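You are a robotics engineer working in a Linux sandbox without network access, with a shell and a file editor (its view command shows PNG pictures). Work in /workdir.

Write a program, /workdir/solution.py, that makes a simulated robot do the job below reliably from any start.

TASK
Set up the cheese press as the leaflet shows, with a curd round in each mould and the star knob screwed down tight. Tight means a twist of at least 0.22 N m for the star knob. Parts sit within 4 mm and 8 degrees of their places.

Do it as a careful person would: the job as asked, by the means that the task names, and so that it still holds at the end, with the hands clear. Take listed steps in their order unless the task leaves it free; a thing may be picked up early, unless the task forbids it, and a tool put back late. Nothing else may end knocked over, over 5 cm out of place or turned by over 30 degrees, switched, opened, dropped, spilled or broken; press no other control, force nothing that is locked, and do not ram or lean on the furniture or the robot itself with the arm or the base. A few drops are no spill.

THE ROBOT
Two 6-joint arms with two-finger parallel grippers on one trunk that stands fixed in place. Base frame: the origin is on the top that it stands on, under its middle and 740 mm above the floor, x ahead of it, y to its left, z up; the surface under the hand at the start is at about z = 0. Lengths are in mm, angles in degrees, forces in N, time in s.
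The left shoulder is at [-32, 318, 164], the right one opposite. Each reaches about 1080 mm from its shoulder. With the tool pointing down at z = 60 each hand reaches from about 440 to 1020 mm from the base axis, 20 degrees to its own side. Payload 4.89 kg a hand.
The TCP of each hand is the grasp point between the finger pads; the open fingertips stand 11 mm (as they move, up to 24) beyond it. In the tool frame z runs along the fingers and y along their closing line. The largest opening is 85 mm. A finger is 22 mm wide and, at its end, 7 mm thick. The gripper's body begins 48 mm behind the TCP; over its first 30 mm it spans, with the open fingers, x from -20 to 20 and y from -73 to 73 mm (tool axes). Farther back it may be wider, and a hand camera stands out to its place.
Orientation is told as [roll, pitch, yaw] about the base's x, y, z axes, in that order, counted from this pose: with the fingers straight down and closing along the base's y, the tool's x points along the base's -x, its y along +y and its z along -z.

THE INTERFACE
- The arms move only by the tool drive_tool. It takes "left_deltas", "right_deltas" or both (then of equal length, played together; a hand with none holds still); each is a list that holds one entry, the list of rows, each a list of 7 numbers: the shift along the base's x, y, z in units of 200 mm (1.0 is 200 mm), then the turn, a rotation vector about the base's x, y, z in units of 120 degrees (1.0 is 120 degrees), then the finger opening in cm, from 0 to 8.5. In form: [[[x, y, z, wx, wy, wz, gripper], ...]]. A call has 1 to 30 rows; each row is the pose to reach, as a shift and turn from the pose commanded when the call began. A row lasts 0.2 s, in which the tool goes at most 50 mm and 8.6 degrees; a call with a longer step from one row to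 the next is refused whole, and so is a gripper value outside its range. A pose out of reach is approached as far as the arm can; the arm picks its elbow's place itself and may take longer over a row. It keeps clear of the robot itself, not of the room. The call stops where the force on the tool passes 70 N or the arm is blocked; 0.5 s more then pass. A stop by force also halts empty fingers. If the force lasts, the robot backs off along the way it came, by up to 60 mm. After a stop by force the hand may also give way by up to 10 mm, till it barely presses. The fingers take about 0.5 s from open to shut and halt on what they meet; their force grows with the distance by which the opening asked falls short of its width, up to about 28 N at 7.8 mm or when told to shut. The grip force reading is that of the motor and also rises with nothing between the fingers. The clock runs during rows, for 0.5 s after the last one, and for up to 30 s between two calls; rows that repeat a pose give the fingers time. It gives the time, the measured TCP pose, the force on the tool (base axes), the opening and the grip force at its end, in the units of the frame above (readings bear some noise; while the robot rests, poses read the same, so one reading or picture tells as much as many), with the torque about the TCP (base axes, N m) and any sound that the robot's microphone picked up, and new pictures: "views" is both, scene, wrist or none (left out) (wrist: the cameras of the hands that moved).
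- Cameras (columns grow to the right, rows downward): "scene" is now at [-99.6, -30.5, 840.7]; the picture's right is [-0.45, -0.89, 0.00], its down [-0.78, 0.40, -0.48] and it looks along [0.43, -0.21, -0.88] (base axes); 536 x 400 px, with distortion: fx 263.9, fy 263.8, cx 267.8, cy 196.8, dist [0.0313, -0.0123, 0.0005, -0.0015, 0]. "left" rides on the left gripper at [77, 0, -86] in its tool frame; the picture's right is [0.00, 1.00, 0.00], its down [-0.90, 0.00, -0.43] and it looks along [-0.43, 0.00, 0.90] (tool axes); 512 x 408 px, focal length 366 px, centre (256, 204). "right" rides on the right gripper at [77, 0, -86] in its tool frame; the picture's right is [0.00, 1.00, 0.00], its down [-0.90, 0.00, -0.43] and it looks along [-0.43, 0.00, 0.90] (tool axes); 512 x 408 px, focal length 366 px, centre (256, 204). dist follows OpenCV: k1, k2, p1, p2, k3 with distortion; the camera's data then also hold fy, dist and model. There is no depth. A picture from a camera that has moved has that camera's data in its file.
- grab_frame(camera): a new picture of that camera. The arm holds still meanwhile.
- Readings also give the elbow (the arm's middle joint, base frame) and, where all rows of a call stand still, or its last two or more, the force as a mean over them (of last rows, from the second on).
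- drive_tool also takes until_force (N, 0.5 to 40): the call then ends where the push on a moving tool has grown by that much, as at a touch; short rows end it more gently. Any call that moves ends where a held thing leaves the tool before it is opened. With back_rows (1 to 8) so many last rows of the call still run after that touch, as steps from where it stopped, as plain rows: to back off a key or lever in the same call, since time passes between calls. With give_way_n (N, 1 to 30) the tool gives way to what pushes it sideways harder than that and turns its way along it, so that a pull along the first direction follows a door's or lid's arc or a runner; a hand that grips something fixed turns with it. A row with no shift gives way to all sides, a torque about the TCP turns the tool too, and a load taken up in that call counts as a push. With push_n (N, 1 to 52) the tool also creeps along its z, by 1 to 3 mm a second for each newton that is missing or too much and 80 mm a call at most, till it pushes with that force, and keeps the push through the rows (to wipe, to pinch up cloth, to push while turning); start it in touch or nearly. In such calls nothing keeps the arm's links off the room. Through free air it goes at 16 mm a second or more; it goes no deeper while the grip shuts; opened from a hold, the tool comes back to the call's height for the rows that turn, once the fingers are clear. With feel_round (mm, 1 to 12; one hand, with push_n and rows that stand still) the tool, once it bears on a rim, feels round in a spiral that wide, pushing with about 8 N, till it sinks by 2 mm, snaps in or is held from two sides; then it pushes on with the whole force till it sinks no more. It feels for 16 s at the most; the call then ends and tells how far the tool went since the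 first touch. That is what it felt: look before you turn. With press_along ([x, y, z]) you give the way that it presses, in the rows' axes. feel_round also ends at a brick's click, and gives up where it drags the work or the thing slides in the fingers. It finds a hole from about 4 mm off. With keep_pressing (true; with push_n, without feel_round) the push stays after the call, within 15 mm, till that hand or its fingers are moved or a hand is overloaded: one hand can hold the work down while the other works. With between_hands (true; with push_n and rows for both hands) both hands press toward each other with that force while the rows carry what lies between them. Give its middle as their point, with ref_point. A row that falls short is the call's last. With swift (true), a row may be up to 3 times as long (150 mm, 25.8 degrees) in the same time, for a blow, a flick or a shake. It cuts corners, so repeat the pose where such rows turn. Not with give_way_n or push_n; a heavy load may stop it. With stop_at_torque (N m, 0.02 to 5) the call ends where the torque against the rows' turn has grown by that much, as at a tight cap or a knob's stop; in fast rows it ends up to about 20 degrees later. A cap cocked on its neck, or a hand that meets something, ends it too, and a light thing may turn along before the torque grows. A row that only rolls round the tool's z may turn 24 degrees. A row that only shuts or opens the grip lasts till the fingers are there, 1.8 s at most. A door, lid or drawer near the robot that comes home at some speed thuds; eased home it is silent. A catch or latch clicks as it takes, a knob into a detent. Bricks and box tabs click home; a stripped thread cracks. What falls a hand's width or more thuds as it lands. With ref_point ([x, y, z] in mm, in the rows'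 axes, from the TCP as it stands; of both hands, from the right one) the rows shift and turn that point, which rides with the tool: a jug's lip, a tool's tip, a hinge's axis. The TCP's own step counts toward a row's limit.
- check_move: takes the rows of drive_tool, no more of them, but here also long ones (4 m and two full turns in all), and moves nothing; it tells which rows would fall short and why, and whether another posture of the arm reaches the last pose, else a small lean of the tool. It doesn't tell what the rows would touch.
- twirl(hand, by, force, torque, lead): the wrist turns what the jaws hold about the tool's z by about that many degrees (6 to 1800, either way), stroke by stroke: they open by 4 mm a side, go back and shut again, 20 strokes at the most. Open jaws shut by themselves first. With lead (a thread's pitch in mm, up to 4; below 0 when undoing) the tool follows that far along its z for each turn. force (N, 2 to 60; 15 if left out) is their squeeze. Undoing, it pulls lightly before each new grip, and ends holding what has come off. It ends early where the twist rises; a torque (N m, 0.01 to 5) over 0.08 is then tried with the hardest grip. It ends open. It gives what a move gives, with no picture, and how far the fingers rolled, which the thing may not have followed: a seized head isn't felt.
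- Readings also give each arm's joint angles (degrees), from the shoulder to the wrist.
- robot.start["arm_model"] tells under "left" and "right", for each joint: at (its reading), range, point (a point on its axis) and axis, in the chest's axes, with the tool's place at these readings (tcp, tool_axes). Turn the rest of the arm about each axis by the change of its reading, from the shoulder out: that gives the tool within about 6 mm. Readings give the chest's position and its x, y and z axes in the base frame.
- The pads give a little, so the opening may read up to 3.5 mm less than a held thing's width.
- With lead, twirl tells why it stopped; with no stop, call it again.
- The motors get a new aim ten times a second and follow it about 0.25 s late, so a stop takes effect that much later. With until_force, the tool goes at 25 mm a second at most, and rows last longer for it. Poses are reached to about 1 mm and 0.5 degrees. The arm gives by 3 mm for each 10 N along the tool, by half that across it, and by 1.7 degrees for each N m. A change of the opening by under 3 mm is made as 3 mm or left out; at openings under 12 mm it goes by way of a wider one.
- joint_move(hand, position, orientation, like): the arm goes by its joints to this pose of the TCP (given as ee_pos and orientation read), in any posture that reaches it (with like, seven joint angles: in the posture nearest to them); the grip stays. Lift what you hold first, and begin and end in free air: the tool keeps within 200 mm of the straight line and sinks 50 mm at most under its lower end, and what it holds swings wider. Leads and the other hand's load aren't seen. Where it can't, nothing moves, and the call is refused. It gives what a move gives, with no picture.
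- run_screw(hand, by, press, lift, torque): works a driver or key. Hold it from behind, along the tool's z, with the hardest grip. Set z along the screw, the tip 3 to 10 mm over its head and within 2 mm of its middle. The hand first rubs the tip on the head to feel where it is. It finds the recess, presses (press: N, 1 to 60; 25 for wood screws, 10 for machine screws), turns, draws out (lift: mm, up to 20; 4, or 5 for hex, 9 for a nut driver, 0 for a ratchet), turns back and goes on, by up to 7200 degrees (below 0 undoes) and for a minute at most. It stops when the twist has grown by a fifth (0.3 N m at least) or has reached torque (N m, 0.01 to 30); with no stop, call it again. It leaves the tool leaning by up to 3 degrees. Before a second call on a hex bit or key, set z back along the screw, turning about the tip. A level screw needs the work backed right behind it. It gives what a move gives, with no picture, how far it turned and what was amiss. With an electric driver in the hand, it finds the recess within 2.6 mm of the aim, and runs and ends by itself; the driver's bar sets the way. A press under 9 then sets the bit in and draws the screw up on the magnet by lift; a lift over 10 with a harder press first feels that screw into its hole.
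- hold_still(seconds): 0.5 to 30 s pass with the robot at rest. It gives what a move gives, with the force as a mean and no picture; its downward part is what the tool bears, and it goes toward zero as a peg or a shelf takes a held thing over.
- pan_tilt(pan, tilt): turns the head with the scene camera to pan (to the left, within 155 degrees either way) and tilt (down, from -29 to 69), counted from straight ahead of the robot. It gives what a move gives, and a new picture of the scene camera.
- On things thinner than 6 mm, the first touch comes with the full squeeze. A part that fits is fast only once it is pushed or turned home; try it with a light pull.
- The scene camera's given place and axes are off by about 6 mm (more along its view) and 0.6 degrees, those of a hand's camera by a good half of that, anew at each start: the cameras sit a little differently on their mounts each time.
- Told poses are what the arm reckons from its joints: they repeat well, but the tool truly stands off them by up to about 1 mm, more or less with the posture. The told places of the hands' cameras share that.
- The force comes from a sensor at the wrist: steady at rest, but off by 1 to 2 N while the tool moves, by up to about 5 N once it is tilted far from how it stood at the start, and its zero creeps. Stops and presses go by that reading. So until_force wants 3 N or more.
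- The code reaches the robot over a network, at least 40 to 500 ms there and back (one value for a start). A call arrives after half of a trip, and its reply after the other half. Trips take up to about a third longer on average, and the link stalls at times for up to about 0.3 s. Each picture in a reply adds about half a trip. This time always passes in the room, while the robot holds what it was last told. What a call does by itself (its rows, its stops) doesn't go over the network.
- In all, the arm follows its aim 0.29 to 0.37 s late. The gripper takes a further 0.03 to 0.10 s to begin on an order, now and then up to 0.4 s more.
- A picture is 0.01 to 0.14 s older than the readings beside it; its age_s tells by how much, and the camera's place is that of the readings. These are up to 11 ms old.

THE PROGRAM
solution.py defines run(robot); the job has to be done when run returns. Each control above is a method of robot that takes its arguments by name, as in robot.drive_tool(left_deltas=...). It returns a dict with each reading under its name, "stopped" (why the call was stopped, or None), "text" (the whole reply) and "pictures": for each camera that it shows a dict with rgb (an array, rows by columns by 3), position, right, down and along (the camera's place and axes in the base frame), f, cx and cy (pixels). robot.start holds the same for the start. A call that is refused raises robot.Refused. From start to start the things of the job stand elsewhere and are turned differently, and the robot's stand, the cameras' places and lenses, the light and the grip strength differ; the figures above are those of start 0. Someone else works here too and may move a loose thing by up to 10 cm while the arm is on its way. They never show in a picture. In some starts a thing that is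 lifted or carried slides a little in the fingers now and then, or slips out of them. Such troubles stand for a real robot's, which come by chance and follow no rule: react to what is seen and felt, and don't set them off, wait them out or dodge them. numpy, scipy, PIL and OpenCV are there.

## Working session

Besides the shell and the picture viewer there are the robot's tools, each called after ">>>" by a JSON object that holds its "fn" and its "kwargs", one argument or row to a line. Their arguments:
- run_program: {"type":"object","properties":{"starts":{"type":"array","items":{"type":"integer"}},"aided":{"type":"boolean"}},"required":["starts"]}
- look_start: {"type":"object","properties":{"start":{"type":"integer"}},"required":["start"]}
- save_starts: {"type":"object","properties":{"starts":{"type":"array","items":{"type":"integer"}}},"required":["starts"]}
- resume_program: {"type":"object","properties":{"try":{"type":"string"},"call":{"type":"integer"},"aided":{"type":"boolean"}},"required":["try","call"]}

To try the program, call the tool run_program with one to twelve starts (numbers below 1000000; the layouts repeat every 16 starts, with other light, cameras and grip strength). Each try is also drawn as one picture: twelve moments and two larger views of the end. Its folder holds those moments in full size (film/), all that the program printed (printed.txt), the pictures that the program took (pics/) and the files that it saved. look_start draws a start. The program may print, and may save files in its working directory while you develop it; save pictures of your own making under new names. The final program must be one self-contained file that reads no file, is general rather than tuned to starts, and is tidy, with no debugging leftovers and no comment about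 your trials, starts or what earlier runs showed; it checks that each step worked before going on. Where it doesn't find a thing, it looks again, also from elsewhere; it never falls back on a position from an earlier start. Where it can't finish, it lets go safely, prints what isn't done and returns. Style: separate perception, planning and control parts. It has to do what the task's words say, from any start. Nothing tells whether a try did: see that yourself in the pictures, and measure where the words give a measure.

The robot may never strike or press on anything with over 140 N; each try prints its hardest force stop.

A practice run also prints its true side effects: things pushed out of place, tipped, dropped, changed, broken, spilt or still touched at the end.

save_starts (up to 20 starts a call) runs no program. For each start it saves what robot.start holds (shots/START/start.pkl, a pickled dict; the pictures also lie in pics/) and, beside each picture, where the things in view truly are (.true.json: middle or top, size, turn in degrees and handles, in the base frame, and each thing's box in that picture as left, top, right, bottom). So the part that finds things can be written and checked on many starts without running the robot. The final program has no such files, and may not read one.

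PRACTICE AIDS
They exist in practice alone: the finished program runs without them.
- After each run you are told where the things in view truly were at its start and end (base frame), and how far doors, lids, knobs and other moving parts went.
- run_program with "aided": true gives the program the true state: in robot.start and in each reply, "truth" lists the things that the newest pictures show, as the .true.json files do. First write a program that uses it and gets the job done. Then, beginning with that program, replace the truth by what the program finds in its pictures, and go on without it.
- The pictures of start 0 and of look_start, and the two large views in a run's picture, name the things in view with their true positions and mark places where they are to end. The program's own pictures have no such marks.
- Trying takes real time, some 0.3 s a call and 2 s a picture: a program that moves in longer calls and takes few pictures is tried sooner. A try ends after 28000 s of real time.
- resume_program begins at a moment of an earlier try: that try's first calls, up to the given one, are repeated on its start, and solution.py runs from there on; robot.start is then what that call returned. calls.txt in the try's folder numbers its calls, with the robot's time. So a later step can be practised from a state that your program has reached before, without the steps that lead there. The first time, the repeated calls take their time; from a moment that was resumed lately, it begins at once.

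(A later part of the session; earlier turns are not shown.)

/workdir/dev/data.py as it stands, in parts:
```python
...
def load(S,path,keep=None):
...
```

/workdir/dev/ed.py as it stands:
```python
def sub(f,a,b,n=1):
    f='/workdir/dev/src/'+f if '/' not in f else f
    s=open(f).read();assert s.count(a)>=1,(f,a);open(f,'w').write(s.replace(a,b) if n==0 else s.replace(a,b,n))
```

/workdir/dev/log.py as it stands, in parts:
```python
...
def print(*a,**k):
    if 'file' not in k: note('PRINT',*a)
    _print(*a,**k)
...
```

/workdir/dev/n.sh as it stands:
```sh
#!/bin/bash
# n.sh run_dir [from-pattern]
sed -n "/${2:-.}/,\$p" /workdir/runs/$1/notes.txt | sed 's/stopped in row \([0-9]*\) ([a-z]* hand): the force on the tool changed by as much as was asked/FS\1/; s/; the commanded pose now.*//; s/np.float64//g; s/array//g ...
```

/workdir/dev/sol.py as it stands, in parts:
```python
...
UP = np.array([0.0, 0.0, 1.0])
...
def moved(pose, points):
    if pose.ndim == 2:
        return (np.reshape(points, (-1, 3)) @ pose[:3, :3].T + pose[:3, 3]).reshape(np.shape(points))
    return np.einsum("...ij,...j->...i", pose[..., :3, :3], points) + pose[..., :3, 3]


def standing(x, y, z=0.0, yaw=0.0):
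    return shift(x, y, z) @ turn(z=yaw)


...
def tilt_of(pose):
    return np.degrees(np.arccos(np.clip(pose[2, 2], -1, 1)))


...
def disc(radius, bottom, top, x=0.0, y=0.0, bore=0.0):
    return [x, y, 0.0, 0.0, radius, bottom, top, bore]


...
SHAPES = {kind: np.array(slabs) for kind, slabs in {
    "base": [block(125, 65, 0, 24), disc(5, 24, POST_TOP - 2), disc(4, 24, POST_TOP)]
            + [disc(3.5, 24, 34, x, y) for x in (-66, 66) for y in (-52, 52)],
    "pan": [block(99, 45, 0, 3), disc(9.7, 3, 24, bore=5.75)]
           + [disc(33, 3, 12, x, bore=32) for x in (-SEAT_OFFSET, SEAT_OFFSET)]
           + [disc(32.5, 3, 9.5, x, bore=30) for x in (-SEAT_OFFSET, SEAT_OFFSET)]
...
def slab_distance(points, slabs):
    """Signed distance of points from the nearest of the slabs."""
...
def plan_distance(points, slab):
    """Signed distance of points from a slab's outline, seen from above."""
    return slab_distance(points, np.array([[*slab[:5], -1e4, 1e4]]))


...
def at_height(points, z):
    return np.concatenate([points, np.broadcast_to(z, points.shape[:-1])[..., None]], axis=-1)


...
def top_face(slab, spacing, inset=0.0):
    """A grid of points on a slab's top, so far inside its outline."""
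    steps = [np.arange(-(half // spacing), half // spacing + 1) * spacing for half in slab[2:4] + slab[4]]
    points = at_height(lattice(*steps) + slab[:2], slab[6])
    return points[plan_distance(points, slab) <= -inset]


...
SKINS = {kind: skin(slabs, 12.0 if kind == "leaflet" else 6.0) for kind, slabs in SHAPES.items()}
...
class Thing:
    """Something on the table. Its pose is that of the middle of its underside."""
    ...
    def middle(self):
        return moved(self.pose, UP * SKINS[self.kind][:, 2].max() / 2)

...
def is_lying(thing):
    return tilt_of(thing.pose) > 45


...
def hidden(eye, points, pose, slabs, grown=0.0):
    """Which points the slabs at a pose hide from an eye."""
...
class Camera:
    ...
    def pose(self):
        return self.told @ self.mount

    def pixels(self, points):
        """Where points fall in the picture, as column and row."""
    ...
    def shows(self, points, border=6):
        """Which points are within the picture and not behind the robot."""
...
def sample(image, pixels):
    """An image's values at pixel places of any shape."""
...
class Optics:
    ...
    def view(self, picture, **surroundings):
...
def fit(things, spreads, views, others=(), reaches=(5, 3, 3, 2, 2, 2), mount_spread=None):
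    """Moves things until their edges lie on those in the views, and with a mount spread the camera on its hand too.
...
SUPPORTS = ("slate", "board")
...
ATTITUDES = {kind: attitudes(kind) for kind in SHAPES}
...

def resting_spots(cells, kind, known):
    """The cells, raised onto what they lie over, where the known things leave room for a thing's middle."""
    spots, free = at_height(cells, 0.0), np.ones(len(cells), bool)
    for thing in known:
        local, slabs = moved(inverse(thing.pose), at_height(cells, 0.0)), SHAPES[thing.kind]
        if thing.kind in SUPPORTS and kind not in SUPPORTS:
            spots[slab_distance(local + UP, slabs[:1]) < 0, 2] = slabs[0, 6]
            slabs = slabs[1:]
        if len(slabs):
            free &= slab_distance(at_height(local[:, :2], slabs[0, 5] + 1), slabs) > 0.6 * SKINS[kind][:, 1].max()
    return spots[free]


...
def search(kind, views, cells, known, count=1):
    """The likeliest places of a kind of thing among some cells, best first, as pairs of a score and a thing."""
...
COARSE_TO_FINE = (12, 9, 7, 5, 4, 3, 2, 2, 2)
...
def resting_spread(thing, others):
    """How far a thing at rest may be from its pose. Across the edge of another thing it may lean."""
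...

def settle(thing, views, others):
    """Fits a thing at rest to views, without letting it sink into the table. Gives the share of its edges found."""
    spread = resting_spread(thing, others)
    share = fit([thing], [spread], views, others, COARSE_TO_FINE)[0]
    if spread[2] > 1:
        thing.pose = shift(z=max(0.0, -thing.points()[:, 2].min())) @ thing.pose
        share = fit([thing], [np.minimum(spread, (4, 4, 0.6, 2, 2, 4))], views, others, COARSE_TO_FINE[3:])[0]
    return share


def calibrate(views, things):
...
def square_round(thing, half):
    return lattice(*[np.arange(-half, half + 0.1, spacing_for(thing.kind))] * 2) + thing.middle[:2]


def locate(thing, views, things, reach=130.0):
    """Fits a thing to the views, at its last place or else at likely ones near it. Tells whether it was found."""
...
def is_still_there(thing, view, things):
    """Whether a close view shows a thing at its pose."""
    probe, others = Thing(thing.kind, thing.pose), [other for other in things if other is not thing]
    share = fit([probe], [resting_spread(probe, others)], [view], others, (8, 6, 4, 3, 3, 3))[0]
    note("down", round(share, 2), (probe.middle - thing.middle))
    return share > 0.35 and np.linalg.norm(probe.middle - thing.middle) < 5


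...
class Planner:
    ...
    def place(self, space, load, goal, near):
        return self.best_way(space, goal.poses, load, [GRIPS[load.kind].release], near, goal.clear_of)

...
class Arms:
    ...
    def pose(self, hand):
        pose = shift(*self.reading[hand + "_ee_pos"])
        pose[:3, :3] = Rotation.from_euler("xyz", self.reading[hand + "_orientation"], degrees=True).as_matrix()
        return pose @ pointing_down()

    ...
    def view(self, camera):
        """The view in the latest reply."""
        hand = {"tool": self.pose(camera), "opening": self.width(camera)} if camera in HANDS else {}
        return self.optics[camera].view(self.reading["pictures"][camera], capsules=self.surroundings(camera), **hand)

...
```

View /workdir/view/a.png

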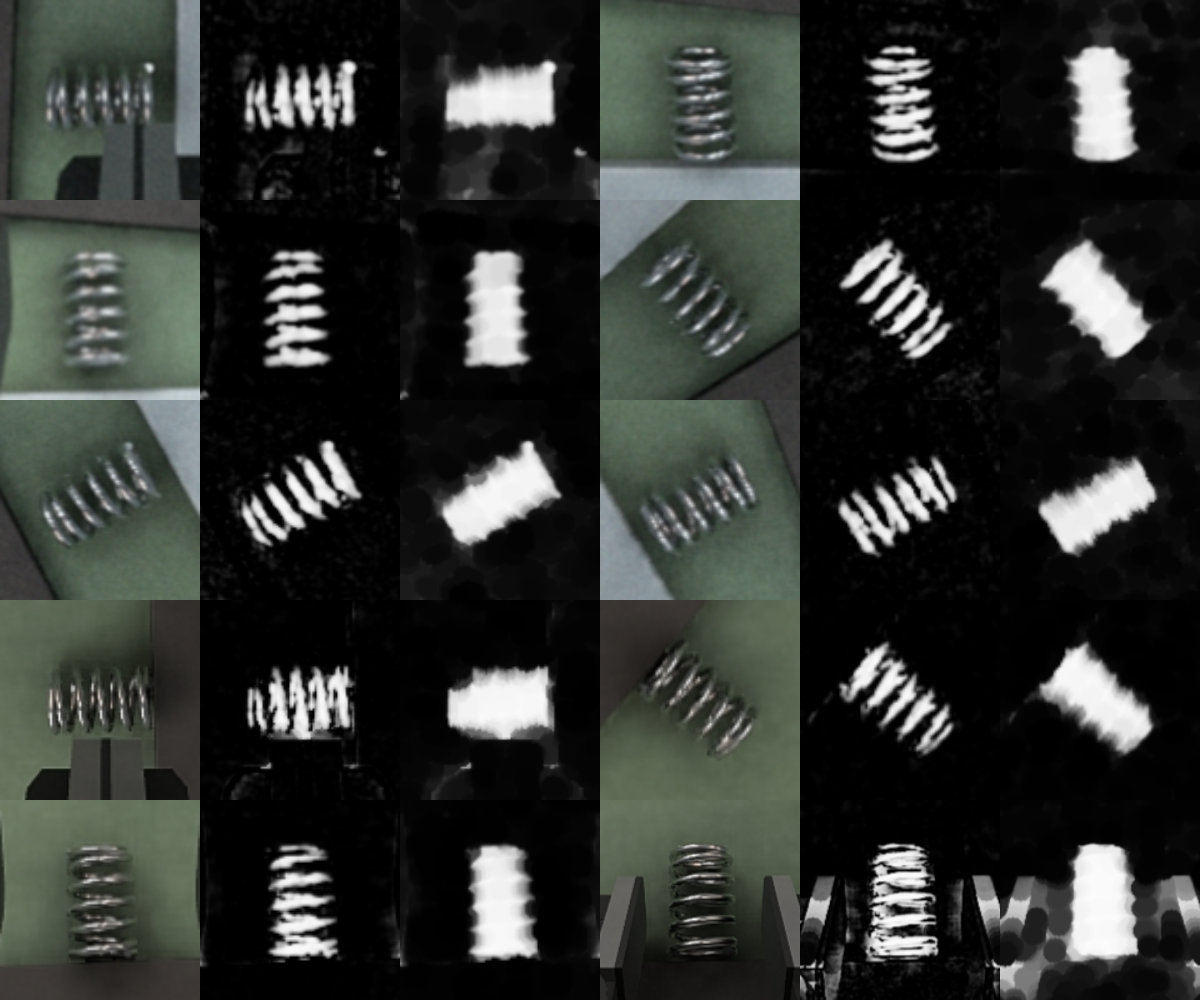

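```bash
cd /workdir/dev; export OMP_NUM_THREADS=1 OPENBLAS_NUM_THREADS=1; python3 - <<'E'
from ed import sub
sub('14_search.py','''def resting_spots(cells, kind, known):
    """The cells, raised onto what they lie over, where the known things leave room for a thing's middle."""
    spots, free = at_height(cells, 0.0), np.ones(len(cells), bool)
    for thing in known:
        local, slabs = moved(inverse(thing.pose), at_height(cells, 0.0)), SHAPES[thing.kind]
        if thing.kind in SUPPORTS and kind not in SUPPORTS:
            spots[slab_distance(local + UP, slabs[:1]) < 0, 2] = slabs[0, 6]
            slabs = slabs[1:]
        if len(slabs):
            free &= slab_distance(at_height(local[:, :2], slabs[0, 5] + 1), slabs) > 0.6 * SKINS[kind][:, 1].max()
    return spots[free]
''','''def on_ground(cells, known):
    """Cells as points on the table, or on the slate or the board where they lie over one."""
    spots = at_height(cells, 0.0)
    for thing in known:
        if thing.kind in SUPPORTS:
            slab = SHAPES[thing.kind][0]
            spots[plan_distance(moved(inverse(thing.pose), spots), slab) < 0, 2] = slab[6]
    return spots


def resting_spots(cells, kind, known):
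    """The cells, raised onto what they lie over, where the known things leave room for a thing's middle."""
    spots, free = on_ground(cells, known), np.ones(len(cells), bool)
    for thing in known:
        local = moved(inverse(thing.pose), spots)[:, :2]
        slabs = SHAPES[thing.kind][int(thing.kind in SUPPORTS and kind not in SUPPORTS):]
        if len(slabs):
            free &= slab_distance(at_height(local, slabs[0, 5] + 1), slabs) > 0.6 * SKINS[kind][:, 1].max()
    return spots[free]
''')
sub('16_stock.py','''def settle(thing, views, others):
    """Fits a thing at rest to views, without letting it sink into the table. Gives the share of its edges found."""
    spread = resting_spread(thing, others)
    share = fit([thing], [spread], views, others, COARSE_TO_FINE)[0]
    if spread[2] > 1:
''','''def wire_image(view, place):
    """An image that is near one where thin bright lines lie side by side, as a spring's wires do at a place."""
    size = 2 * round(3 * view.lens.focal / np.linalg.norm(view.pose[:3, 3] - place)) + 1
    kernel = cv2.getStructuringElement(cv2.MORPH_ELLIPSE, (size, size))
    lines = cv2.morphologyEx(view.colours[..., 0] + view.colours[..., 2], cv2.MORPH_TOPHAT, kernel) ** 2
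    return cv2.morphologyEx(lines / (lines + 0.25 ** 2), cv2.MORPH_CLOSE, kernel)


def centre_on_wires(thing, views, others):
    """Moves a lying spring onto the patch of wires that the views show. Its many edges are no safe guide."""
    if thing.kind != "spring" or not is_lying(thing):
        return
    rest, images = ATTITUDES["spring"][1].rest, [wire_image(view, thing.middle) for view in views]
    window = top_face(np.array(disc(20, 0, rest[2, 3])), 0.8)
    for _ in range(4):
        points = window + on_ground(thing.middle[None, :2], others)
        seen = np.array([view.shows(points) for view in views])
        wires = [sample(image, view.pixels(points)) for image, view in zip(images, views)]
        patch = points[(wires * seen).sum(axis=0) > 0.7 * seen.sum(axis=0), :2]
        if len(patch) < 0.15 * len(points):
            return
        x, y = np.linalg.eigh(np.cov(patch.T))[1][:, 1]
        thing.pose = standing(*on_ground(patch.mean(axis=0)[None], others)[0], np.degrees(np.arctan2(y, x))) @ rest


def settle(thing, views, others):
    """Fits a thing at rest to views, without letting it sink into the table. Gives the share of its edges found."""
    spread = resting_spread(thing, others)
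    share = fit([thing], [spread], views, others, COARSE_TO_FINE)[0]
    if spread[2] > 1:
''')
sub('16_stock.py','''COARSE_TO_FINE[3:])[0]
    return share
''','''COARSE_TO_FINE[3:])[0]
    centre_on_wires(thing, views, others)
    return share
''')
sub('16_stock.py','''(8, 6, 4, 3, 3, 3))[0]
''','''(8, 6, 4, 3, 3, 3))[0]
    centre_on_wires(probe, [view], others)
''')
E
python3 build.py -o sol.py; cat > t25.py <<'E'
"""t25.py : lying spring fits per logged view"""
import sol as S,numpy as np,data,sys,glob,snap
from sol import *
np.set_printoptions(precision=1,suppress=True,linewidth=200)
last=[];S.note=lambda *a:last.append(a)
for run in sys.argv[1:]:
  def keep(l):
    T=[Thing(k,p) for k,p in l['things'] if k=='spring']
    return l['tag'] in('reach','take','view_from') and T and is_lying(T[0]) and np.linalg.norm(np.array(l['reading'][list(l['picture'])[0]+'_ee_pos'])-T[0].middle)<170
  for v in data.load(S,f'/workdir/runs/{run}/log.pkl',keep)[:22]:
    T=[Thing(k,p) for k,p in v.log['things']];t=[t for t in T if t.kind=='spring'][0];m=t.middle
    if not v.shows(m[None])[0]: continue
    if v.tag=='take': ok=is_still_there(t,v,T);print(run,v.log['n'],'take',ok,last[-1]);continue
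    ok=locate(t,[v],T);print(run,v.log['n'],v.tag,ok,m,'->',t.middle,round(np.degrees(np.arctan2(t.pose[1,2],t.pose[0,2]))%180),round(tilt_of(t.pose)),[r[1] for r in last[-1][2]])
E
python3 t25.py 041_start46 037_start35 019_start3 019_start14 041_start45
```

```text
041_start46 250 reach True [ 287.5 -357.5    9.7] -> [ 276.  -360.4    9.7] 17 90 [0.51, 0.53, 0.55, 0.61, 0.5]
041_start46 252 view_from True [ 282.8 -360.     9.6] -> [ 275.5 -361.3    9.7] 177 90 [0.72, 0.68, 0.57, 0.45, 0.47]
041_start46 254 view_from True [ 282.8 -360.     9.6] -> [ 276.4 -361.5    9.7] 4 90 [0.74, 0.65, 0.49, 0.3, 0.44]
041_start46 257 view_from True [ 282.8 -360.     9.6] -> [ 277.7 -361.1    9.7] 177 90 [0.39, 0.56, 0.63, 0.52, 0.59]
041_start46 259 reach True [ 284.5 -364.4    9.3] -> [ 278.5 -361.3    9.7] 0 90 [0.4, 0.55, 0.5, 0.53, 0.57]
041_start46 262 reach True [ 279.2 -359.2    9.7] -> [ 278.6 -363.3    9.7] 180 90 [0.52, 0.58, 0.45, 0.47, 0.43]
041_start46 265 view_from True [ 286.5 -364.3    4.9] -> [ 277.8 -360.7    9.7] 178 90 [0.48, 0.5, 0.57, 0.52, 0.47]
041_start46 268 view_from True [ 286.5 -364.3    4.9] -> [ 276.2 -361.4    9.7] 2 90 [0.62, 0.72, 0.64, 0.35, 0.49]
041_start46 270 view_from True [ 286.5 -364.3    4.9] -> [ 275.4 -360.9    9.7] 178 90 [0.76, 0.49, 0.6, 0.52, 0.44]
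041_start46 272 view_from True [ 284.  -362.5    5.1] -> [ 275.6 -361.3    9.7] 178 90 [0.76, 0.72, 0.57, 0.5, 0.49]
041_start46 274 view_from True [ 284.  -362.5    5.1] -> [ 276.1 -361.3    9.7] 5 90 [0.7, 0.73, 0.6, 0.41, 0.5]
041_start46 277 view_from True [ 284.  -362.5    5.1] -> [ 277.6 -360.5    9.7] 178 90 [0.51, 0.44, 0.57, 0.43, 0.53]
041_start46 279 view_from True [ 284.2 -359.2    7.9] -> [ 270.6 -363.3   14.4] 77 0 [0.46, 0.48, 0.59, 0.61, 0.49]
041_start46 282 view_from True [ 284.2 -359.2    7.9] -> [ 276.2 -361.4    9.7] 1 90 [0.72, 0.7, 0.54, 0.54, 0.41]
041_start46 284 view_from True [ 284.2 -359.2    7.9] -> [ 276.  -361.2    9.7] 179 90 [0.68, 0.65, 0.65, 0.56, 0.47]
041_start46 286 view_from True [ 284.  -362.5    3. ] -> [ 275.5 -361.2    9.7] 177 90 [0.69, 0.76, 0.61, 0.53, 0.45]
041_start46 288 view_from True [ 284.  -362.5    3. ] -> [ 276.2 -361.4    9.7] 2 90 [0.71, 0.65, 0.59, 0.47, 0.49]
041_start46 291 view_from True [ 284.  -362.5    3. ] -> [ 277.5 -360.4    9.7] 178 90 [0.47, 0.4, 0.47, 0.51, 0.47]
041_start46 293 view_from True [ 284.1 -359.4    7.2] -> [ 277.3 -360.5    9.7] 179 90 [0.52, 0.55, 0.58, 0.44, 0.56]
041_start46 296 view_from True [ 284.1 -359.4    7.2] -> [ 276.2 -361.6    9.7] 2 90 [0.69, 0.74, 0.57, 0.47, 0.47]
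037_start35 245 reach True [ 400.  -425.     9.7] -> [ 396.1 -440.9   14.5] 87 0 [0.44, 0.44, 0.47, 0.37, 0.62]
037_start35 314 reach True [ 400.  -425.     9.7] -> [ 399.6 -426.7    9.7] 55 90 [0.64, 0.48, 0.58, 0.57, 0.23]
037_start35 316 view_from True [ 403.8 -432.4    7.9] -> [ 400.2 -427.9    9.7] 49 90 [0.63, 0.72, 0.62, 0.48, 0.29]
037_start35 319 view_from True [ 403.8 -432.4    7.9] -> [ 400.6 -426.2    9.7] 49 90 [0.56, 0.57, 0.46, 0.58, 0.25]
037_start35 321 view_from True [ 403.8 -432.4    7.9] -> [ 400.2 -426.7    9.7] 48 90 [0.74, 0.58, 0.3, 0.48, 0.6]
037_start35 323 view_from True [ 399.2 -428.     8.4] -> [ 400.5 -426.7    9.7] 49 90 [0.64, 0.64, 0.28, 0.6, 0.43]
037_start35 325 view_from True [ 399.2 -428.     8.4] -> [ 400.7 -426.2    9.7] 47 90 [0.58, 0.53, 0.28, 0.56, 0.45]
037_start35 328 view_from True [ 399.2 -428.     8.4] -> [ 399.8 -428.3    9.7] 49 90 [0.65, 0.64, 0.52, 0.65, 0.25]
037_start35 331 reach True [ 399.4 -427.9    9.3] -> [ 400.7 -427.3    9.7] 51 90 [0.8, 0.46, 0.7, 0.62, 0.58]
037_start35 334 take True ('down', np.float64(0.72), array([0.4, 0.5, 0.7]))
019_start3 212 take False ('down', np.float64(0.47), array([ 4.4, -3.4,  0. ]))
019_start3 253 take False ('down', np.float64(0.63), array([ 3.1, -5. ,  0. ]))
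019_start3 255 take True ('down', np.float64(0.77), array([0.3, 0.1, 0.1]))
019_start3 258 take True ('down', np.float64(0.7), array([ 0.2, -0.4,  0.2]))
```

```bash
cd /workdir/runs; grep -h -A1 "locate spring" 037*/notes.txt 041*/notes.txt 032*/notes.txt 033*/notes.txt | grep -v "^--" | cut -c1-150 | grep -v "no hand" | head -70; cd ../dev;  ./n.sh 041_start45 "STEP spring" 200 | head -24
```

```text
257@553 locate spring [[0.79, 0.79]]
257@553 hover spring 2.0 [ 361.8 -216.6   -0. ] 0.0
318@634 locate spring [[0.71, 0.71]]
318@634 hover spring 1.5 [ 428.7 -101.6   -0.1] 0.0
314@773 locate spring [[0.64, 0.64], [0.72, 0.48], [0.7, 0.58], [0.68, 0.57], [0.33, 0.23]]
314@773 hover spring 9.9 [ 394.1 -443.1    6.5] 84.4
321@793 locate spring [[0.6, 0.6], [0.86, 0.68], [0.65, 0.52], [0.51, 0.39], [0.68, 0.56]]
328@816 locate spring [[0.65, 0.65], [0.81, 0.65], [0.55, 0.42], [0.61, 0.48], [0.52, 0.41]]
331@829 locate spring [[0.8, 0.8], [0.63, 0.46], [0.85, 0.7], [0.77, 0.62], [0.7, 0.58]]
331@829 hover spring 1.6 [ 389.9 -438.3   10. ] 94.0
289@583 locate spring [[0.58, 0.58], [0.82, 0.68], [0.52, 0.38], [0.41, 0.32], [0.42, 0.35]]
289@583 hover spring 4.5 [ 423.1 -160.8   -0.1] 0.0
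287@673 locate spring [[0.5, 0.5], [0.65, 0.53], [0.65, 0.52], [0.57, 0.44], [0.52, 0.4]]
287@673 hover spring 2.5 [317.9 -93.9  -0. ] 0.0
292@614 locate spring [[0.68, 0.68], [0.81, 0.66], [0.65, 0.53], [0.61, 0.49], [0.35, 0.27]]
292@614 hover spring 0.5 [ 682.3 -435.4   -0.1] 0.0
255@556 locate spring [[0.7, 0.7]]
255@556 hover spring 2.1 [ 666.9 -259.5   -0.1] 0.0
241@477 locate spring [[0.64, 0.64], [1.1, 0.8], [0.6, 0.51], [0.38, 0.3], [0.42, 0.34]]
241@477 hover spring 4.0 [ 74.6 -22.8  -0.1] 0.0
248@494 locate spring [[0.82, 0.82]]
248@494 hover spring 1.2 [ 74.1 -21.8  -0.3] 0.0
245@487 locate spring [[0.65, 0.65], [0.82, 0.64], [0.51, 0.39], [0.43, 0.32], [0.56, 0.48]]
245@487 hover spring 3.7 [ 433.4 -396.2   -0.1] 0.0
288@649 locate spring [[0.44, 0.44], [0.98, 0.77], [0.59, 0.44], [0.41, 0.3], [0.38, 0.3]]
288@649 hover spring 6.3 [356.6 -85.1  -0.1] 0.0
290@652 locate spring [[0.62, 0.62], [0.83, 0.61], [0.74, 0.61], [0.29, 0.2], [0.37, 0.29]]
290@652 hover spring 0.7 [357.3 -85.3  -0.1] 0.0
293@623 locate spring [[0.7, 0.7], [1.0, 0.79], [0.62, 0.47], [0.44, 0.32], [0.45, 0.35]]
293@623 hover spring 1.6 [ 378.4 -550.1    0. ] 0.0
251@497 locate spring [[0.8, 0.8]]
251@497 hover spring 1.1 [281.7 -96.7  -0.1] 0.0
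265@530 locate spring [[0.74, 0.74]]
265@530 hover spring 1.9 [ 371.5 -161.6    0. ] 0.0
287@610 locate spring [[0.74, 0.74]]
287@610 hover spring 1.4 [ 534.8 -548.9    0. ] 0.0
293@621 locate spring [[0.04, 0.04]]
293@621 PRINT Setback: the spring is not where it was seen.
300@635 locate spring [[0.85, 0.85]]
300@635 find 150.0 right 3 []
302@638 locate spring [[0.69, 0.69], [0.84, 0.67], [0.63, 0.48], [0.49, 0.39], [0.44, 0.34]]
302@638 hover spring 1.3 [ 593.1 -507.9   -0. ] 0.0
250@517 locate spring [[0.51, 0.51], [0.71, 0.53], [0.68, 0.55], [0.69, 0.61], [0.57, 0.5]]
250@517 hover spring 8.4 [ 268.5 -357.3    9.6] 90.0
257@535 locate spring [[0.59, 0.59], [0.79, 0.61], [0.56, 0.41], [0.51, 0.42], [0.59, 0.5]]
259@542 locate spring [[0.4, 0.4], [0.69, 0.55], [0.61, 0.5], [0.63, 0.53], [0.67, 0.57]]
259@542 hover spring 7.9 [ 264.7 -358.9    9.7] 90.0
262@553 locate spring [[0.52, 0.52], [0.77, 0.58], [0.61, 0.45], [0.62, 0.47], [0.55, 0.43]]
262@553 hover spring 10.2 [ 272.  -364.     5.1] 90.7
270@575 locate spring [[0.64, 0.64], [0.79, 0.63], [0.54, 0.4], [0.48, 0.4], [0.49, 0.4]]
277@590 locate spring [[0.67, 0.67], [0.74, 0.59], [0.59, 0.47], [0.5, 0.41], [0.5, 0.42]]
284@605 locate spring [[0.5, 0.5], [0.82, 0.66], [0.6, 0.46], [0.58, 0.49], [0.47, 0.39]]
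291@619 locate spring [[0.65, 0.65], [0.76, 0.61], [0.6, 0.48], [0.54, 0.44], [0.57, 0.48]]
298@633 locate spring [[0.57, 0.57], [0.73, 0.58], [0.61, 0.48], [0.6, 0.51], [0.49, 0.41]]
305@647 locate spring [[0.51, 0.51], [0.79, 0.64], [0.62, 0.5], [0.53, 0.45], [0.52, 0.44]]
312@662 locate spring [[0.61, 0.61], [0.86, 0.7], [0.58, 0.45], [0.5, 0.42], [0.5, 0.41]]
319@678 locate spring [[0.64, 0.64], [0.78, 0.62], [0.54, 0.41], [0.52, 0.43], [0.49, 0.4]]
326@692 locate spring [[0.37, 0.37], [0.76, 0.61], [0.6, 0.47], [0.56, 0.47], [0.5, 0.42]]
333@706 locate spring [[0.67, 0.67], [0.84, 0.69], [0.59, 0.46], [0.58, 0.5], [0.46, 0.39]]
252@533 locate spring [[0.6, 0.6], [0.83, 0.63], [0.39, 0.27], [0.56, 0.45], [0.48, 0.37]]
252@533 hover spring 3.6 [ 435.5 -245.5   -0.1] 0.0
257@578 locate spring [[0.59, 0.59], [0.81, 0.64], [0.45, 0.32], [0.34, 0.24]]
257@578 hover spring 5.6 [ 379.9 -550.3   -0. ] 0.0
285@606 STEP spring
285@606 plan spring right -15 0 30 39
287@610 locate spring [[0.74, 0.74]]
287@610 hover spring 1.4 [534.8 -548.9 0. ] 0.0
290@616 down 0.04 [0.2 -0. -0.1]
290@616 PRINT Setback: the spring is not between the fingers.
291@618 plan spring right -15 0 30 43
293@621 locate spring [[0.04, 0.04]]
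293@621 PRINT Setback: the spring is not where it was seen.
300@635 locate spring [[0.85, 0.85]]
300@635 find 150.0 right 3 []
300@635 plan spring right 0 0 27 49
302@638 locate spring [[0.69, 0.69], [0.84, 0.67], [0.63, 0.48], [0.49, 0.39], [0.44, 0.34]]
302@638 hover spring 1.3 [593.1 -507.9 -0. ] 0.0
305@644 down 0.77 [-0.1 0.5 -0.5]
306@646 grip {} z 32.1 F [-0.9, 1.2, 2.3] T [-0.17, -0.11, 0.01] w 19.2 29.8 
308@648 held [0.71, 0.57, 0.78, 0.54] 4 0.78 [-0.5 -0.6 -0. ] [-0. -0. -0.] 19.2
310@652 held [0.78, 0.63, 0.8, 0.59] 4 0.8 [0.1 0.3 0. ] [-0. -0. -0.] 19.2
310@652 guides [0.84] [([0.1, 0.6, 0.5])]
313@655 held [0.78, 0.63, 0.78, 0.59] 4 0.78 [-0.1 -0. 0. ] [0. -0. 0.] 19.2
315@659 lowered 43.5 -0.2
316@661 lowered 10.0 -0.5
317@664 lowered 0.0 -0.2
318@665 grip {} z 158.5 F [0.6, 0.9, 0.9] T [-0.13, 0.11, 0.02] w 29.0 0.1 
```

```bash
cd /workdir/dev; export OMP_NUM_THREADS=1 OPENBLAS_NUM_THREADS=1; cat > t26.py <<'E'
"""t26.py : upright against lying spring hypotheses per logged view"""
import sol as S,numpy as np,data,sys,glob,snap
from sol import *
np.set_printoptions(precision=2,suppress=True,linewidth=200)
S.note=lambda *a:0
def overlap(thing,view):
    points=top_face(np.array(disc(45,0,0)),1.0)+thing.middle*(1,1,0)
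    points=points[view.shows(points)]
    covered=hidden(view.pose[:3,3],points,thing.pose,SHAPES['spring'],-0.7)
    wires=sample(wire_image(view,thing.middle),view.pixels(points))>0.6
    return (covered&wires).sum()/((covered|wires).sum()+1)
for run in sys.argv[1:]:
  def keep(l):
    T=[Thing(k,p) for k,p in l['things'] if k=='spring']
    return l['tag'] in('reach','view_from') and T and T[0].middle[2]<60 and np.linalg.norm(np.array(l['reading'][list(l['picture'])[0]+'_ee_pos'])-T[0].middle)<150
  for v in data.load(S,f'/workdir/runs/{run}/log.pkl',keep)[:14]:
    T=[Thing(k,p) for k,p in v.log['things']];t=[t for t in T if t.kind=='spring'][0];m=t.middle;O=[o for o in T if o is not t]
    if not v.shows(m[None])[0]: continue
    G=[(0,Thing('spring',t.pose))]+search('spring',[v],square_round(t,130),O)[:4];R={}
    for sc,g in G:
        sh=settle(g,[v],O);o=overlap(g,v);R.setdefault(bool(is_lying(g)),[]).append((sh+sc/2,o,sh+sc/2+o))
    f=lambda k:np.array(max(R.get(k,[(0,0,0)]),key=lambda r:r[2]))
    print(run,v.log['n'],v.tag,'LY' if is_lying(t) else 'UP','up',f(False),'lying',f(True),' d',(f(False)-f(True)),flush=True)
E
(python3 t26.py 041_start46 037_start35 037_start32 037_start33 037_start36 037_start37 > /tmp/o1 & python3 t26.py 037_start38 037_start39 037_start42 041_start3* 041_start40 041_start41 041_start43 041_start44 041_start45 041_start47 041_start34 > /tmp/o2 2>&1; wait); cat /tmp/o1 /tmp/o2 | cut -c1-130
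```

```text
041_start46 250 reach LY up [0.69 0.4  1.08] lying [0.71 0.69 1.41]  d [-0.03 -0.29 -0.32]
041_start46 252 view_from LY up [0.55 0.37 0.92] lying [0.82 0.78 1.6 ]  d [-0.27 -0.4  -0.68]
041_start46 254 view_from LY up [0.51 0.3  0.82] lying [0.82 0.74 1.56]  d [-0.31 -0.44 -0.75]
041_start46 259 reach LY up [0.63 0.48 1.11] lying [0.69 0.78 1.47]  d [-0.06 -0.3  -0.36]
041_start46 262 reach LY up [0.62 0.21 0.82] lying [0.76 0.71 1.47]  d [-0.15 -0.5  -0.65]
041_start46 268 view_from LY up [0.56 0.34 0.91] lying [0.87 0.76 1.62]  d [-0.3  -0.41 -0.71]
041_start46 270 view_from LY up [0.59 0.4  0.99] lying [0.76 0.8  1.56]  d [-0.17 -0.4  -0.56]
041_start46 272 view_from LY up [0.57 0.33 0.9 ] lying [0.85 0.81 1.66]  d [-0.28 -0.48 -0.76]
041_start46 274 view_from LY up [0.57 0.3  0.88] lying [0.87 0.76 1.63]  d [-0.3  -0.46 -0.76]
041_start46 282 view_from LY up [0.62 0.32 0.94] lying [0.84 0.77 1.61]  d [-0.23 -0.44 -0.67]
041_start46 284 view_from LY up [0.65 0.34 0.99] lying [0.79 0.8  1.59]  d [-0.14 -0.46 -0.6 ]
041_start46 286 view_from LY up [0.6  0.34 0.94] lying [0.88 0.82 1.71]  d [-0.28 -0.48 -0.76]
041_start46 288 view_from LY up [0.55 0.3  0.85] lying [0.79 0.75 1.54]  d [-0.24 -0.45 -0.69]
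041_start46 296 view_from LY up [0.55 0.32 0.87] lying [0.87 0.76 1.63]  d [-0.32 -0.44 -0.76]
037_start35 314 reach LY up [0 0 0] lying [0.71 0.75 1.46]  d [-0.71 -0.75 -1.46]
037_start35 319 view_from LY up [0.7  0.22 0.92] lying [0.71 0.74 1.45]  d [-0.02 -0.52 -0.54]
037_start35 321 view_from LY up [0.7  0.29 0.99] lying [0.75 0.8  1.55]  d [-0.05 -0.5  -0.55]
037_start35 323 view_from LY up [0.73 0.25 0.98] lying [0.79 0.77 1.56]  d [-0.06 -0.52 -0.58]
037_start35 325 view_from LY up [0.66 0.2  0.86] lying [0.67 0.74 1.41]  d [-0.01 -0.54 -0.55]
037_start35 331 reach LY up [0.77 0.17 0.94] lying [0.85 0.76 1.6 ]  d [-0.08 -0.59 -0.66]
037_start32 191 reach UP up [0.9  0.88 1.78] lying [1.07 0.79 1.86]  d [-0.17  0.09 -0.08]
037_start32 197 reach UP up [0.89 0.88 1.76] lying [0.6  0.78 1.38]  d [0.28 0.09 0.38]
037_start32 199 reach UP up [0.82 0.65 1.48] lying [0.57 0.2  0.77]  d [0.25 0.46 0.71]
037_start32 257 reach UP up [0.87 0.83 1.7 ] lying [0.55 0.72 1.27]  d [0.33 0.11 0.44]
037_start33 297 reach UP up [0.94 0.81 1.74] lying [0.56 0.77 1.32]  d [0.38 0.04 0.42]
037_start33 318 reach UP up [0.74 0.68 1.42] lying [0.75 0.62 1.38]  d [-0.01  0.06  0.04]
037_start36 253 reach UP up [0.79 0.69 1.48] lying [0.66 0.63 1.29]  d [0.13 0.06 0.19]
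037_start36 289 reach UP up [0.82 0.66 1.48] lying [0.52 0.58 1.1 ]  d [0.31 0.08 0.38]
037_start37 287 reach UP up [0.66 0.46 1.12] lying [0.65 0.42 1.07]  d [0.01 0.04 0.05]
037_start38 292 reach UP up [0.81 0.73 1.54] lying [0.65 0.64 1.29]  d [0.16 0.09 0.25]
037_start39 255 reach UP up [0.89 0.68 1.57] lying [0.58 0.6  1.18]  d [0.31 0.08 0.39]
037_start42 241 reach UP up [1.09 0.71 1.81] lying [0.6 0.3 0.9]  d [0.49 0.41 0.9 ]
037_start42 248 reach UP up [0.95 0.92 1.87] lying [0.71 0.65 1.37]  d [0.23 0.27 0.5 ]
Traceback (most recent call last):
  File "/workdir/dev/t26.py", line 16, in <module>
    for v in data.load(S,f'/workdir/runs/{run}/log.pkl',keep)[:14]:
             ~~~~~~~~~^^^^^^^^^^^^^^^^^^^^^^^^^^^^^^^^^^^^^^^
  File "/workdir/dev/data.py", line 7, in load
    for l in pickle.load(open(path,'rb')):
                         ~~~~^^^^^^^^^^^
FileNotFoundError: [Errno 2] No such file or directory: '/workdir/runs/041_start3*/log.pkl'
```

```bash
cd /workdir/dev; export OMP_NUM_THREADS=1 OPENBLAS_NUM_THREADS=1; python3 - <<'E'
import re
from ed import sub
s=open('src/16_stock.py').read()
a=s.index('def centre_on_wires');b=s.index('def settle')
s=s[:a]+'''def wire_patch(spring, views, others, height):
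    """Points round a spring at a height above the ground that the views show, and which of them show wires."""
    points = top_face(np.array(disc(45, 0, height)), 1.0) + on_ground(spring.middle[None, :2], others)
    seen = np.array([view.shows(points) for view in views])
    wires = [sample(wire_image(view, spring.middle), view.pixels(points)) for view in views]
    return points[seen.any(axis=0)], ((wires * seen).sum(axis=0) > 0.65 * seen.sum(axis=0))[seen.any(axis=0)]


def centre_on_wires(spring, views, others):
    """Moves a lying spring onto the patch of wires near it, as its many edges are no safe guide."""
    rest = ATTITUDES["spring"][1].rest
    points, wires = wire_patch(spring, views, others, rest[2, 3])
    for _ in range(4):
        patch = points[wires & (np.linalg.norm(points - spring.middle, axis=1) < 20), :2]
        if len(patch) > 180:
            x, y = np.linalg.eigh(np.cov(patch.T))[1][:, 1]
            spring.pose = standing(*on_ground(patch.mean(axis=0)[None], others)[0], np.degrees(np.arctan2(y, x))) @ rest


def wire_share(spring, view, others):
    """How well a spring's outline and the patch of wires in a view cover each other."""
    points, wires = wire_patch(spring, [view], others, 0.0)
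    covered = hidden(view.pose[:3, 3], points, spring.pose, SHAPES["spring"], -0.7)
    return (covered & wires).sum() / ((covered | wires).sum() + 1)


'''+s[b:]
open('src/16_stock.py','w').write(s)
sub('16_stock.py','''    centre_on_wires(thing, views, others)
    return share
''','''    if thing.kind == "spring":
        if is_lying(thing):
            centre_on_wires(thing, views, others)
        share = (share + max(wire_share(thing, view, others) for view in views)) / 2
    return share
''')
sub('16_stock.py','''    centre_on_wires(probe, [view], others)
''','''    if thing.kind == "spring" and is_lying(thing):
        centre_on_wires(probe, [view], others)
''')
E
python3 build.py -o sol.py; sed -i "s/T and is_lying(T\[0\]) and/T and T[0].middle[2]<60 and/; s/<170/<150/; s/\[:22\]/[:16]/" t25.py; (python3 t25.py 041_start46 037_start35 037_start32 037_start33 037_start36 037_start37 > /tmp/o1 & python3 t25.py 037_start38 037_start39 037_start42 041_start34 041_start40 041_start41 041_start43 041_start44 041_start45 041_start47 > /tmp/o2 2>&1; wait); cat /tmp/o1 /tmp/o2 | cut -c1-150 | sed 's/np.float64//'
```

```text
041_start46 250 reach True [ 287.5 -357.5    9.7] -> [ 276.2 -360.3    9.7] 17 90 [0.59, 0.6, 0.61, 0.5, 0.34]
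041_start46 252 view_from True [ 282.8 -360.     9.6] -> [ 275.5 -361.3    9.7] 178 90 [0.74, 0.72, 0.67, 0.3, 0.42]
041_start46 254 view_from True [ 282.8 -360.     9.6] -> [ 276.4 -361.5    9.7] 4 90 [0.73, 0.68, 0.61, 0.24, 0.37]
041_start46 259 reach True [ 284.5 -364.4    9.3] -> [ 278.7 -361.3    9.7] 0 90 [0.58, 0.65, 0.43, 0.5, 0.66]
041_start46 262 reach True [ 279.2 -359.2    9.7] -> [ 278.5 -363.3    9.7] 179 90 [0.61, 0.64, 0.57, 0.34, 0.27]
041_start46 268 view_from True [ 286.5 -364.3    4.9] -> [ 276.2 -361.5    9.7] 2 90 [0.68, 0.73, 0.69, 0.2, 0.41]
041_start46 270 view_from True [ 286.5 -364.3    4.9] -> [ 275.4 -361.     9.7] 178 90 [0.77, 0.64, 0.69, 0.46, 0.36]
041_start46 272 view_from True [ 284.  -362.5    5.1] -> [ 275.7 -361.2    9.7] 178 90 [0.77, 0.75, 0.68, 0.41, 0.35]
041_start46 274 view_from True [ 284.  -362.5    5.1] -> [ 276.2 -361.4    9.7] 4 90 [0.71, 0.73, 0.66, 0.3, 0.4]
041_start46 282 view_from True [ 284.2 -359.2    7.9] -> [ 276.1 -361.4    9.7] 1 90 [0.73, 0.73, 0.65, 0.43, 0.31]
041_start46 284 view_from True [ 284.2 -359.2    7.9] -> [ 275.7 -361.2    9.7] 179 90 [0.73, 0.72, 0.72, 0.45, 0.33]
041_start46 286 view_from True [ 284.  -362.5    3. ] -> [ 275.5 -361.1    9.7] 176 90 [0.75, 0.78, 0.71, 0.43, 0.34]
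041_start46 288 view_from True [ 284.  -362.5    3. ] -> [ 276.1 -361.4    9.7] 2 90 [0.72, 0.7, 0.66, 0.39, 0.34]
041_start46 296 view_from True [ 284.1 -359.4    7.2] -> [ 276.3 -361.7    9.7] 2 90 [0.72, 0.74, 0.65, 0.39, 0.31]
041_start46 298 view_from True [ 284.1 -359.4    7.2] -> [ 275.5 -361.3    9.7] 178 90 [0.77, 0.77, 0.72, 0.38, 0.34]
037_start35 314 reach True [ 400.  -425.     9.7] -> [ 399.3 -426.6    9.7] 56 90 [0.69, 0.6, 0.65, 0.65, 0.48]
037_start35 319 view_from True [ 403.8 -432.4    7.9] -> [ 400.5 -426.3    9.7] 48 90 [0.64, 0.65, 0.59, 0.4, 0.49]
037_start35 321 view_from True [ 403.8 -432.4    7.9] -> [ 400.2 -426.8    9.7] 48 90 [0.75, 0.67, 0.53, 0.62, 0.45]
037_start35 323 view_from True [ 399.2 -428.     8.4] -> [ 400.5 -426.8    9.7] 49 90 [0.69, 0.7, 0.52, 0.42, 0.28]
037_start35 325 view_from True [ 399.2 -428.     8.4] -> [ 400.7 -426.1    9.7] 47 90 [0.65, 0.63, 0.5, 0.37, 0.31]
037_start35 331 reach True [ 399.4 -427.9    9.3] -> [ 400.5 -427.3    9.7] 51 90 [0.77, 0.34, 0.72, 0.39, 0.66]
037_start35 334 take True ('down', (0.72), array([0.4, 0.6, 0.7]))
037_start32 191 reach True [ 360.  -217.5   14.5] -> [ 362.7 -218.7   14.4] 73 0 [0.83]
037_start32 197 reach True [ 360.  -217.5   14.5] -> [ 362.3 -218.2   14.4] 171 0 [0.78]
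037_start32 199 reach True [ 360.  -217.5   14.5] -> [ 362.3 -217.5   14.4] 73 0 [0.59, 0.6, 0.34]
037_start32 202 take True ('down', (0.49), array([ 0.5,  0.2, -0.3]))
037_start32 257 reach True [ 360.  -217.5   14.5] -> [ 361.8 -216.6   14.5] 83 0 [0.76]
037_start32 260 take True ('down', (0.72), array([ 0.7, -0.2, -0.3]))
037_start33 297 reach True [ 427.5 -102.5   14.5] -> [ 430.5 -102.7   14.4] 28 0 [0.7, 0.76, 0.57, 0.48, 0.6]
037_start33 318 reach True [ 427.5 -102.5   14.5] -> [429.2 -99.9  14.4] 7 0 [0.66, 0.63, 0.62, 0.34, 0.53]
037_start33 321 take True ('down', (0.71), array([ 0.2,  0.4, -0.4]))
037_start36 253 reach True [ 420.  -157.5   14.5] -> [ 423.2 -159.7   14.5] 11 0 [0.66, 0.65, 0.56, 0.57, 0.45]
037_start36 289 reach True [ 420.  -157.5   14.5] -> [ 423.1 -160.8   14.4] 165 0 [0.52, 0.64, 0.46, 0.43, 0.31]
037_start36 292 take True ('down', (0.64), array([-0.1,  0.3,  0.1]))
037_start37 287 reach True [320.  -92.5  14.5] -> [317.9 -93.9  14.5] 96 0 [0.47, 0.48, 0.44, 0.41, 0.33]
037_start37 290 take True ('down', (0.64), array([-0.5,  0.5,  0. ]))
037_start38 292 reach True [ 682.5 -435.    14.5] -> [ 682.3 -435.4   14.4] 46 0 [0.67, 0.67, 0.57, 0.37, 0.44]
037_start38 295 take True ('down', (0.79), array([-0.1,  0.7, -0.8]))
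037_start39 255 reach True [ 667.5 -257.5   14.5] -> [ 667.8 -261.9   14.3] 160 0 [0.62, 0.69, 0.5, 0.42, 0.27]
037_start39 258 take True ('down', (0.71), array([ 0.2, -1.2, -0.4]))
037_start42 241 reach True [ 77.5 -20.   14.5] -> [ 74.6 -22.8  14.4] 88 0 [0.6, 0.76, 0.43, 0.22, 0.35]
037_start42 248 reach True [ 74.6 -22.8  14.4] -> [ 74.1 -21.8  14.2] 80 0 [0.86]
037_start42 251 take True ('down', (0.79), array([-1.2,  1.3, -0.4]))
041_start34 245 reach True [ 430.  -397.5   14.5] -> [ 433.4 -396.2   14.4] 14 0 [0.57, 0.57, 0.39, 0.25, 0.43]
041_start34 248 take True ('down', (0.72), array([ 0.4, -0.4, -0.2]))
041_start40 288 reach True [362.5 -87.5  14.5] -> [356.6 -85.1  14.4] 137 0 [0.32, 0.55, 0.25, 0.26, 0.2]
041_start40 290 reach True [356.6 -85.1  14.4] -> [357.3 -85.3  14.4] 3 0 [0.48, 0.48, 0.47, 0.26, 0.25]
041_start40 293 take True ('down', (0.75), array([-0.1,  0.3, -0.1]))
041_start41 293 reach True [ 380.  -550.    14.5] -> [ 378.4 -550.1   14.5] 158 0 [0.7, 0.74, 0.56, 0.32, 0.26]
041_start41 296 take True ('down', (0.67), array([-0.3, -0.3, -0.5]))
041_start43 251 reach True [282.5 -97.5  14.5] -> [281.7 -96.7  14.4] 33 0 [0.81]
041_start43 254 take True ('down', (0.81), array([-0.3, -0.1,  0.1]))
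041_start44 245 reach True [ 372.5 -160.    14.5] -> [ 371.9 -161.5   14.4] 119 0 [0.77]
041_start44 248 take True ('down', (0.63), array([-0.7, -0.8, -0.1]))
041_start44 265 reach True [ 372.5 -160.    14.5] -> [ 371.6 -161.7   14.5] 84 0 [0.69, 0.56, 0.69, 0.49, 0.48]
041_start44 268 take True ('down', (0.69), array([ 0.3, -0.1, -0.2]))
041_start45 287 reach True [ 535.  -547.5   14.5] -> [ 534.8 -548.9   14.5] 109 0 [0.78]
041_start45 290 take False ('down', (0.04), array([ 0.2, -0. , -0.1]))
041_start45 293 reach False [ 534.8 -548.9   14.5] -> [ 534.8 -548.9   14.5] 109 0 [0.02]
041_start45 302 reach True [ 593.6 -509.1   14.4] -> [ 593.1 -507.9   14.5] 51 0 [0.67, 0.66, 0.54, 0.5, 0.47]
041_start45 305 take True ('down', (0.77), array([-0.1,  0.5, -0.5]))
041_start47 252 reach True [ 432.5 -247.5   14.5] -> [ 435.5 -245.5   14.4] 38 0 [0.53, 0.56, 0.27, 0.45, 0.26]
041_start47 255 take True ('down', (0.66), array([ 0.1,  0.4, -0.1]))
```

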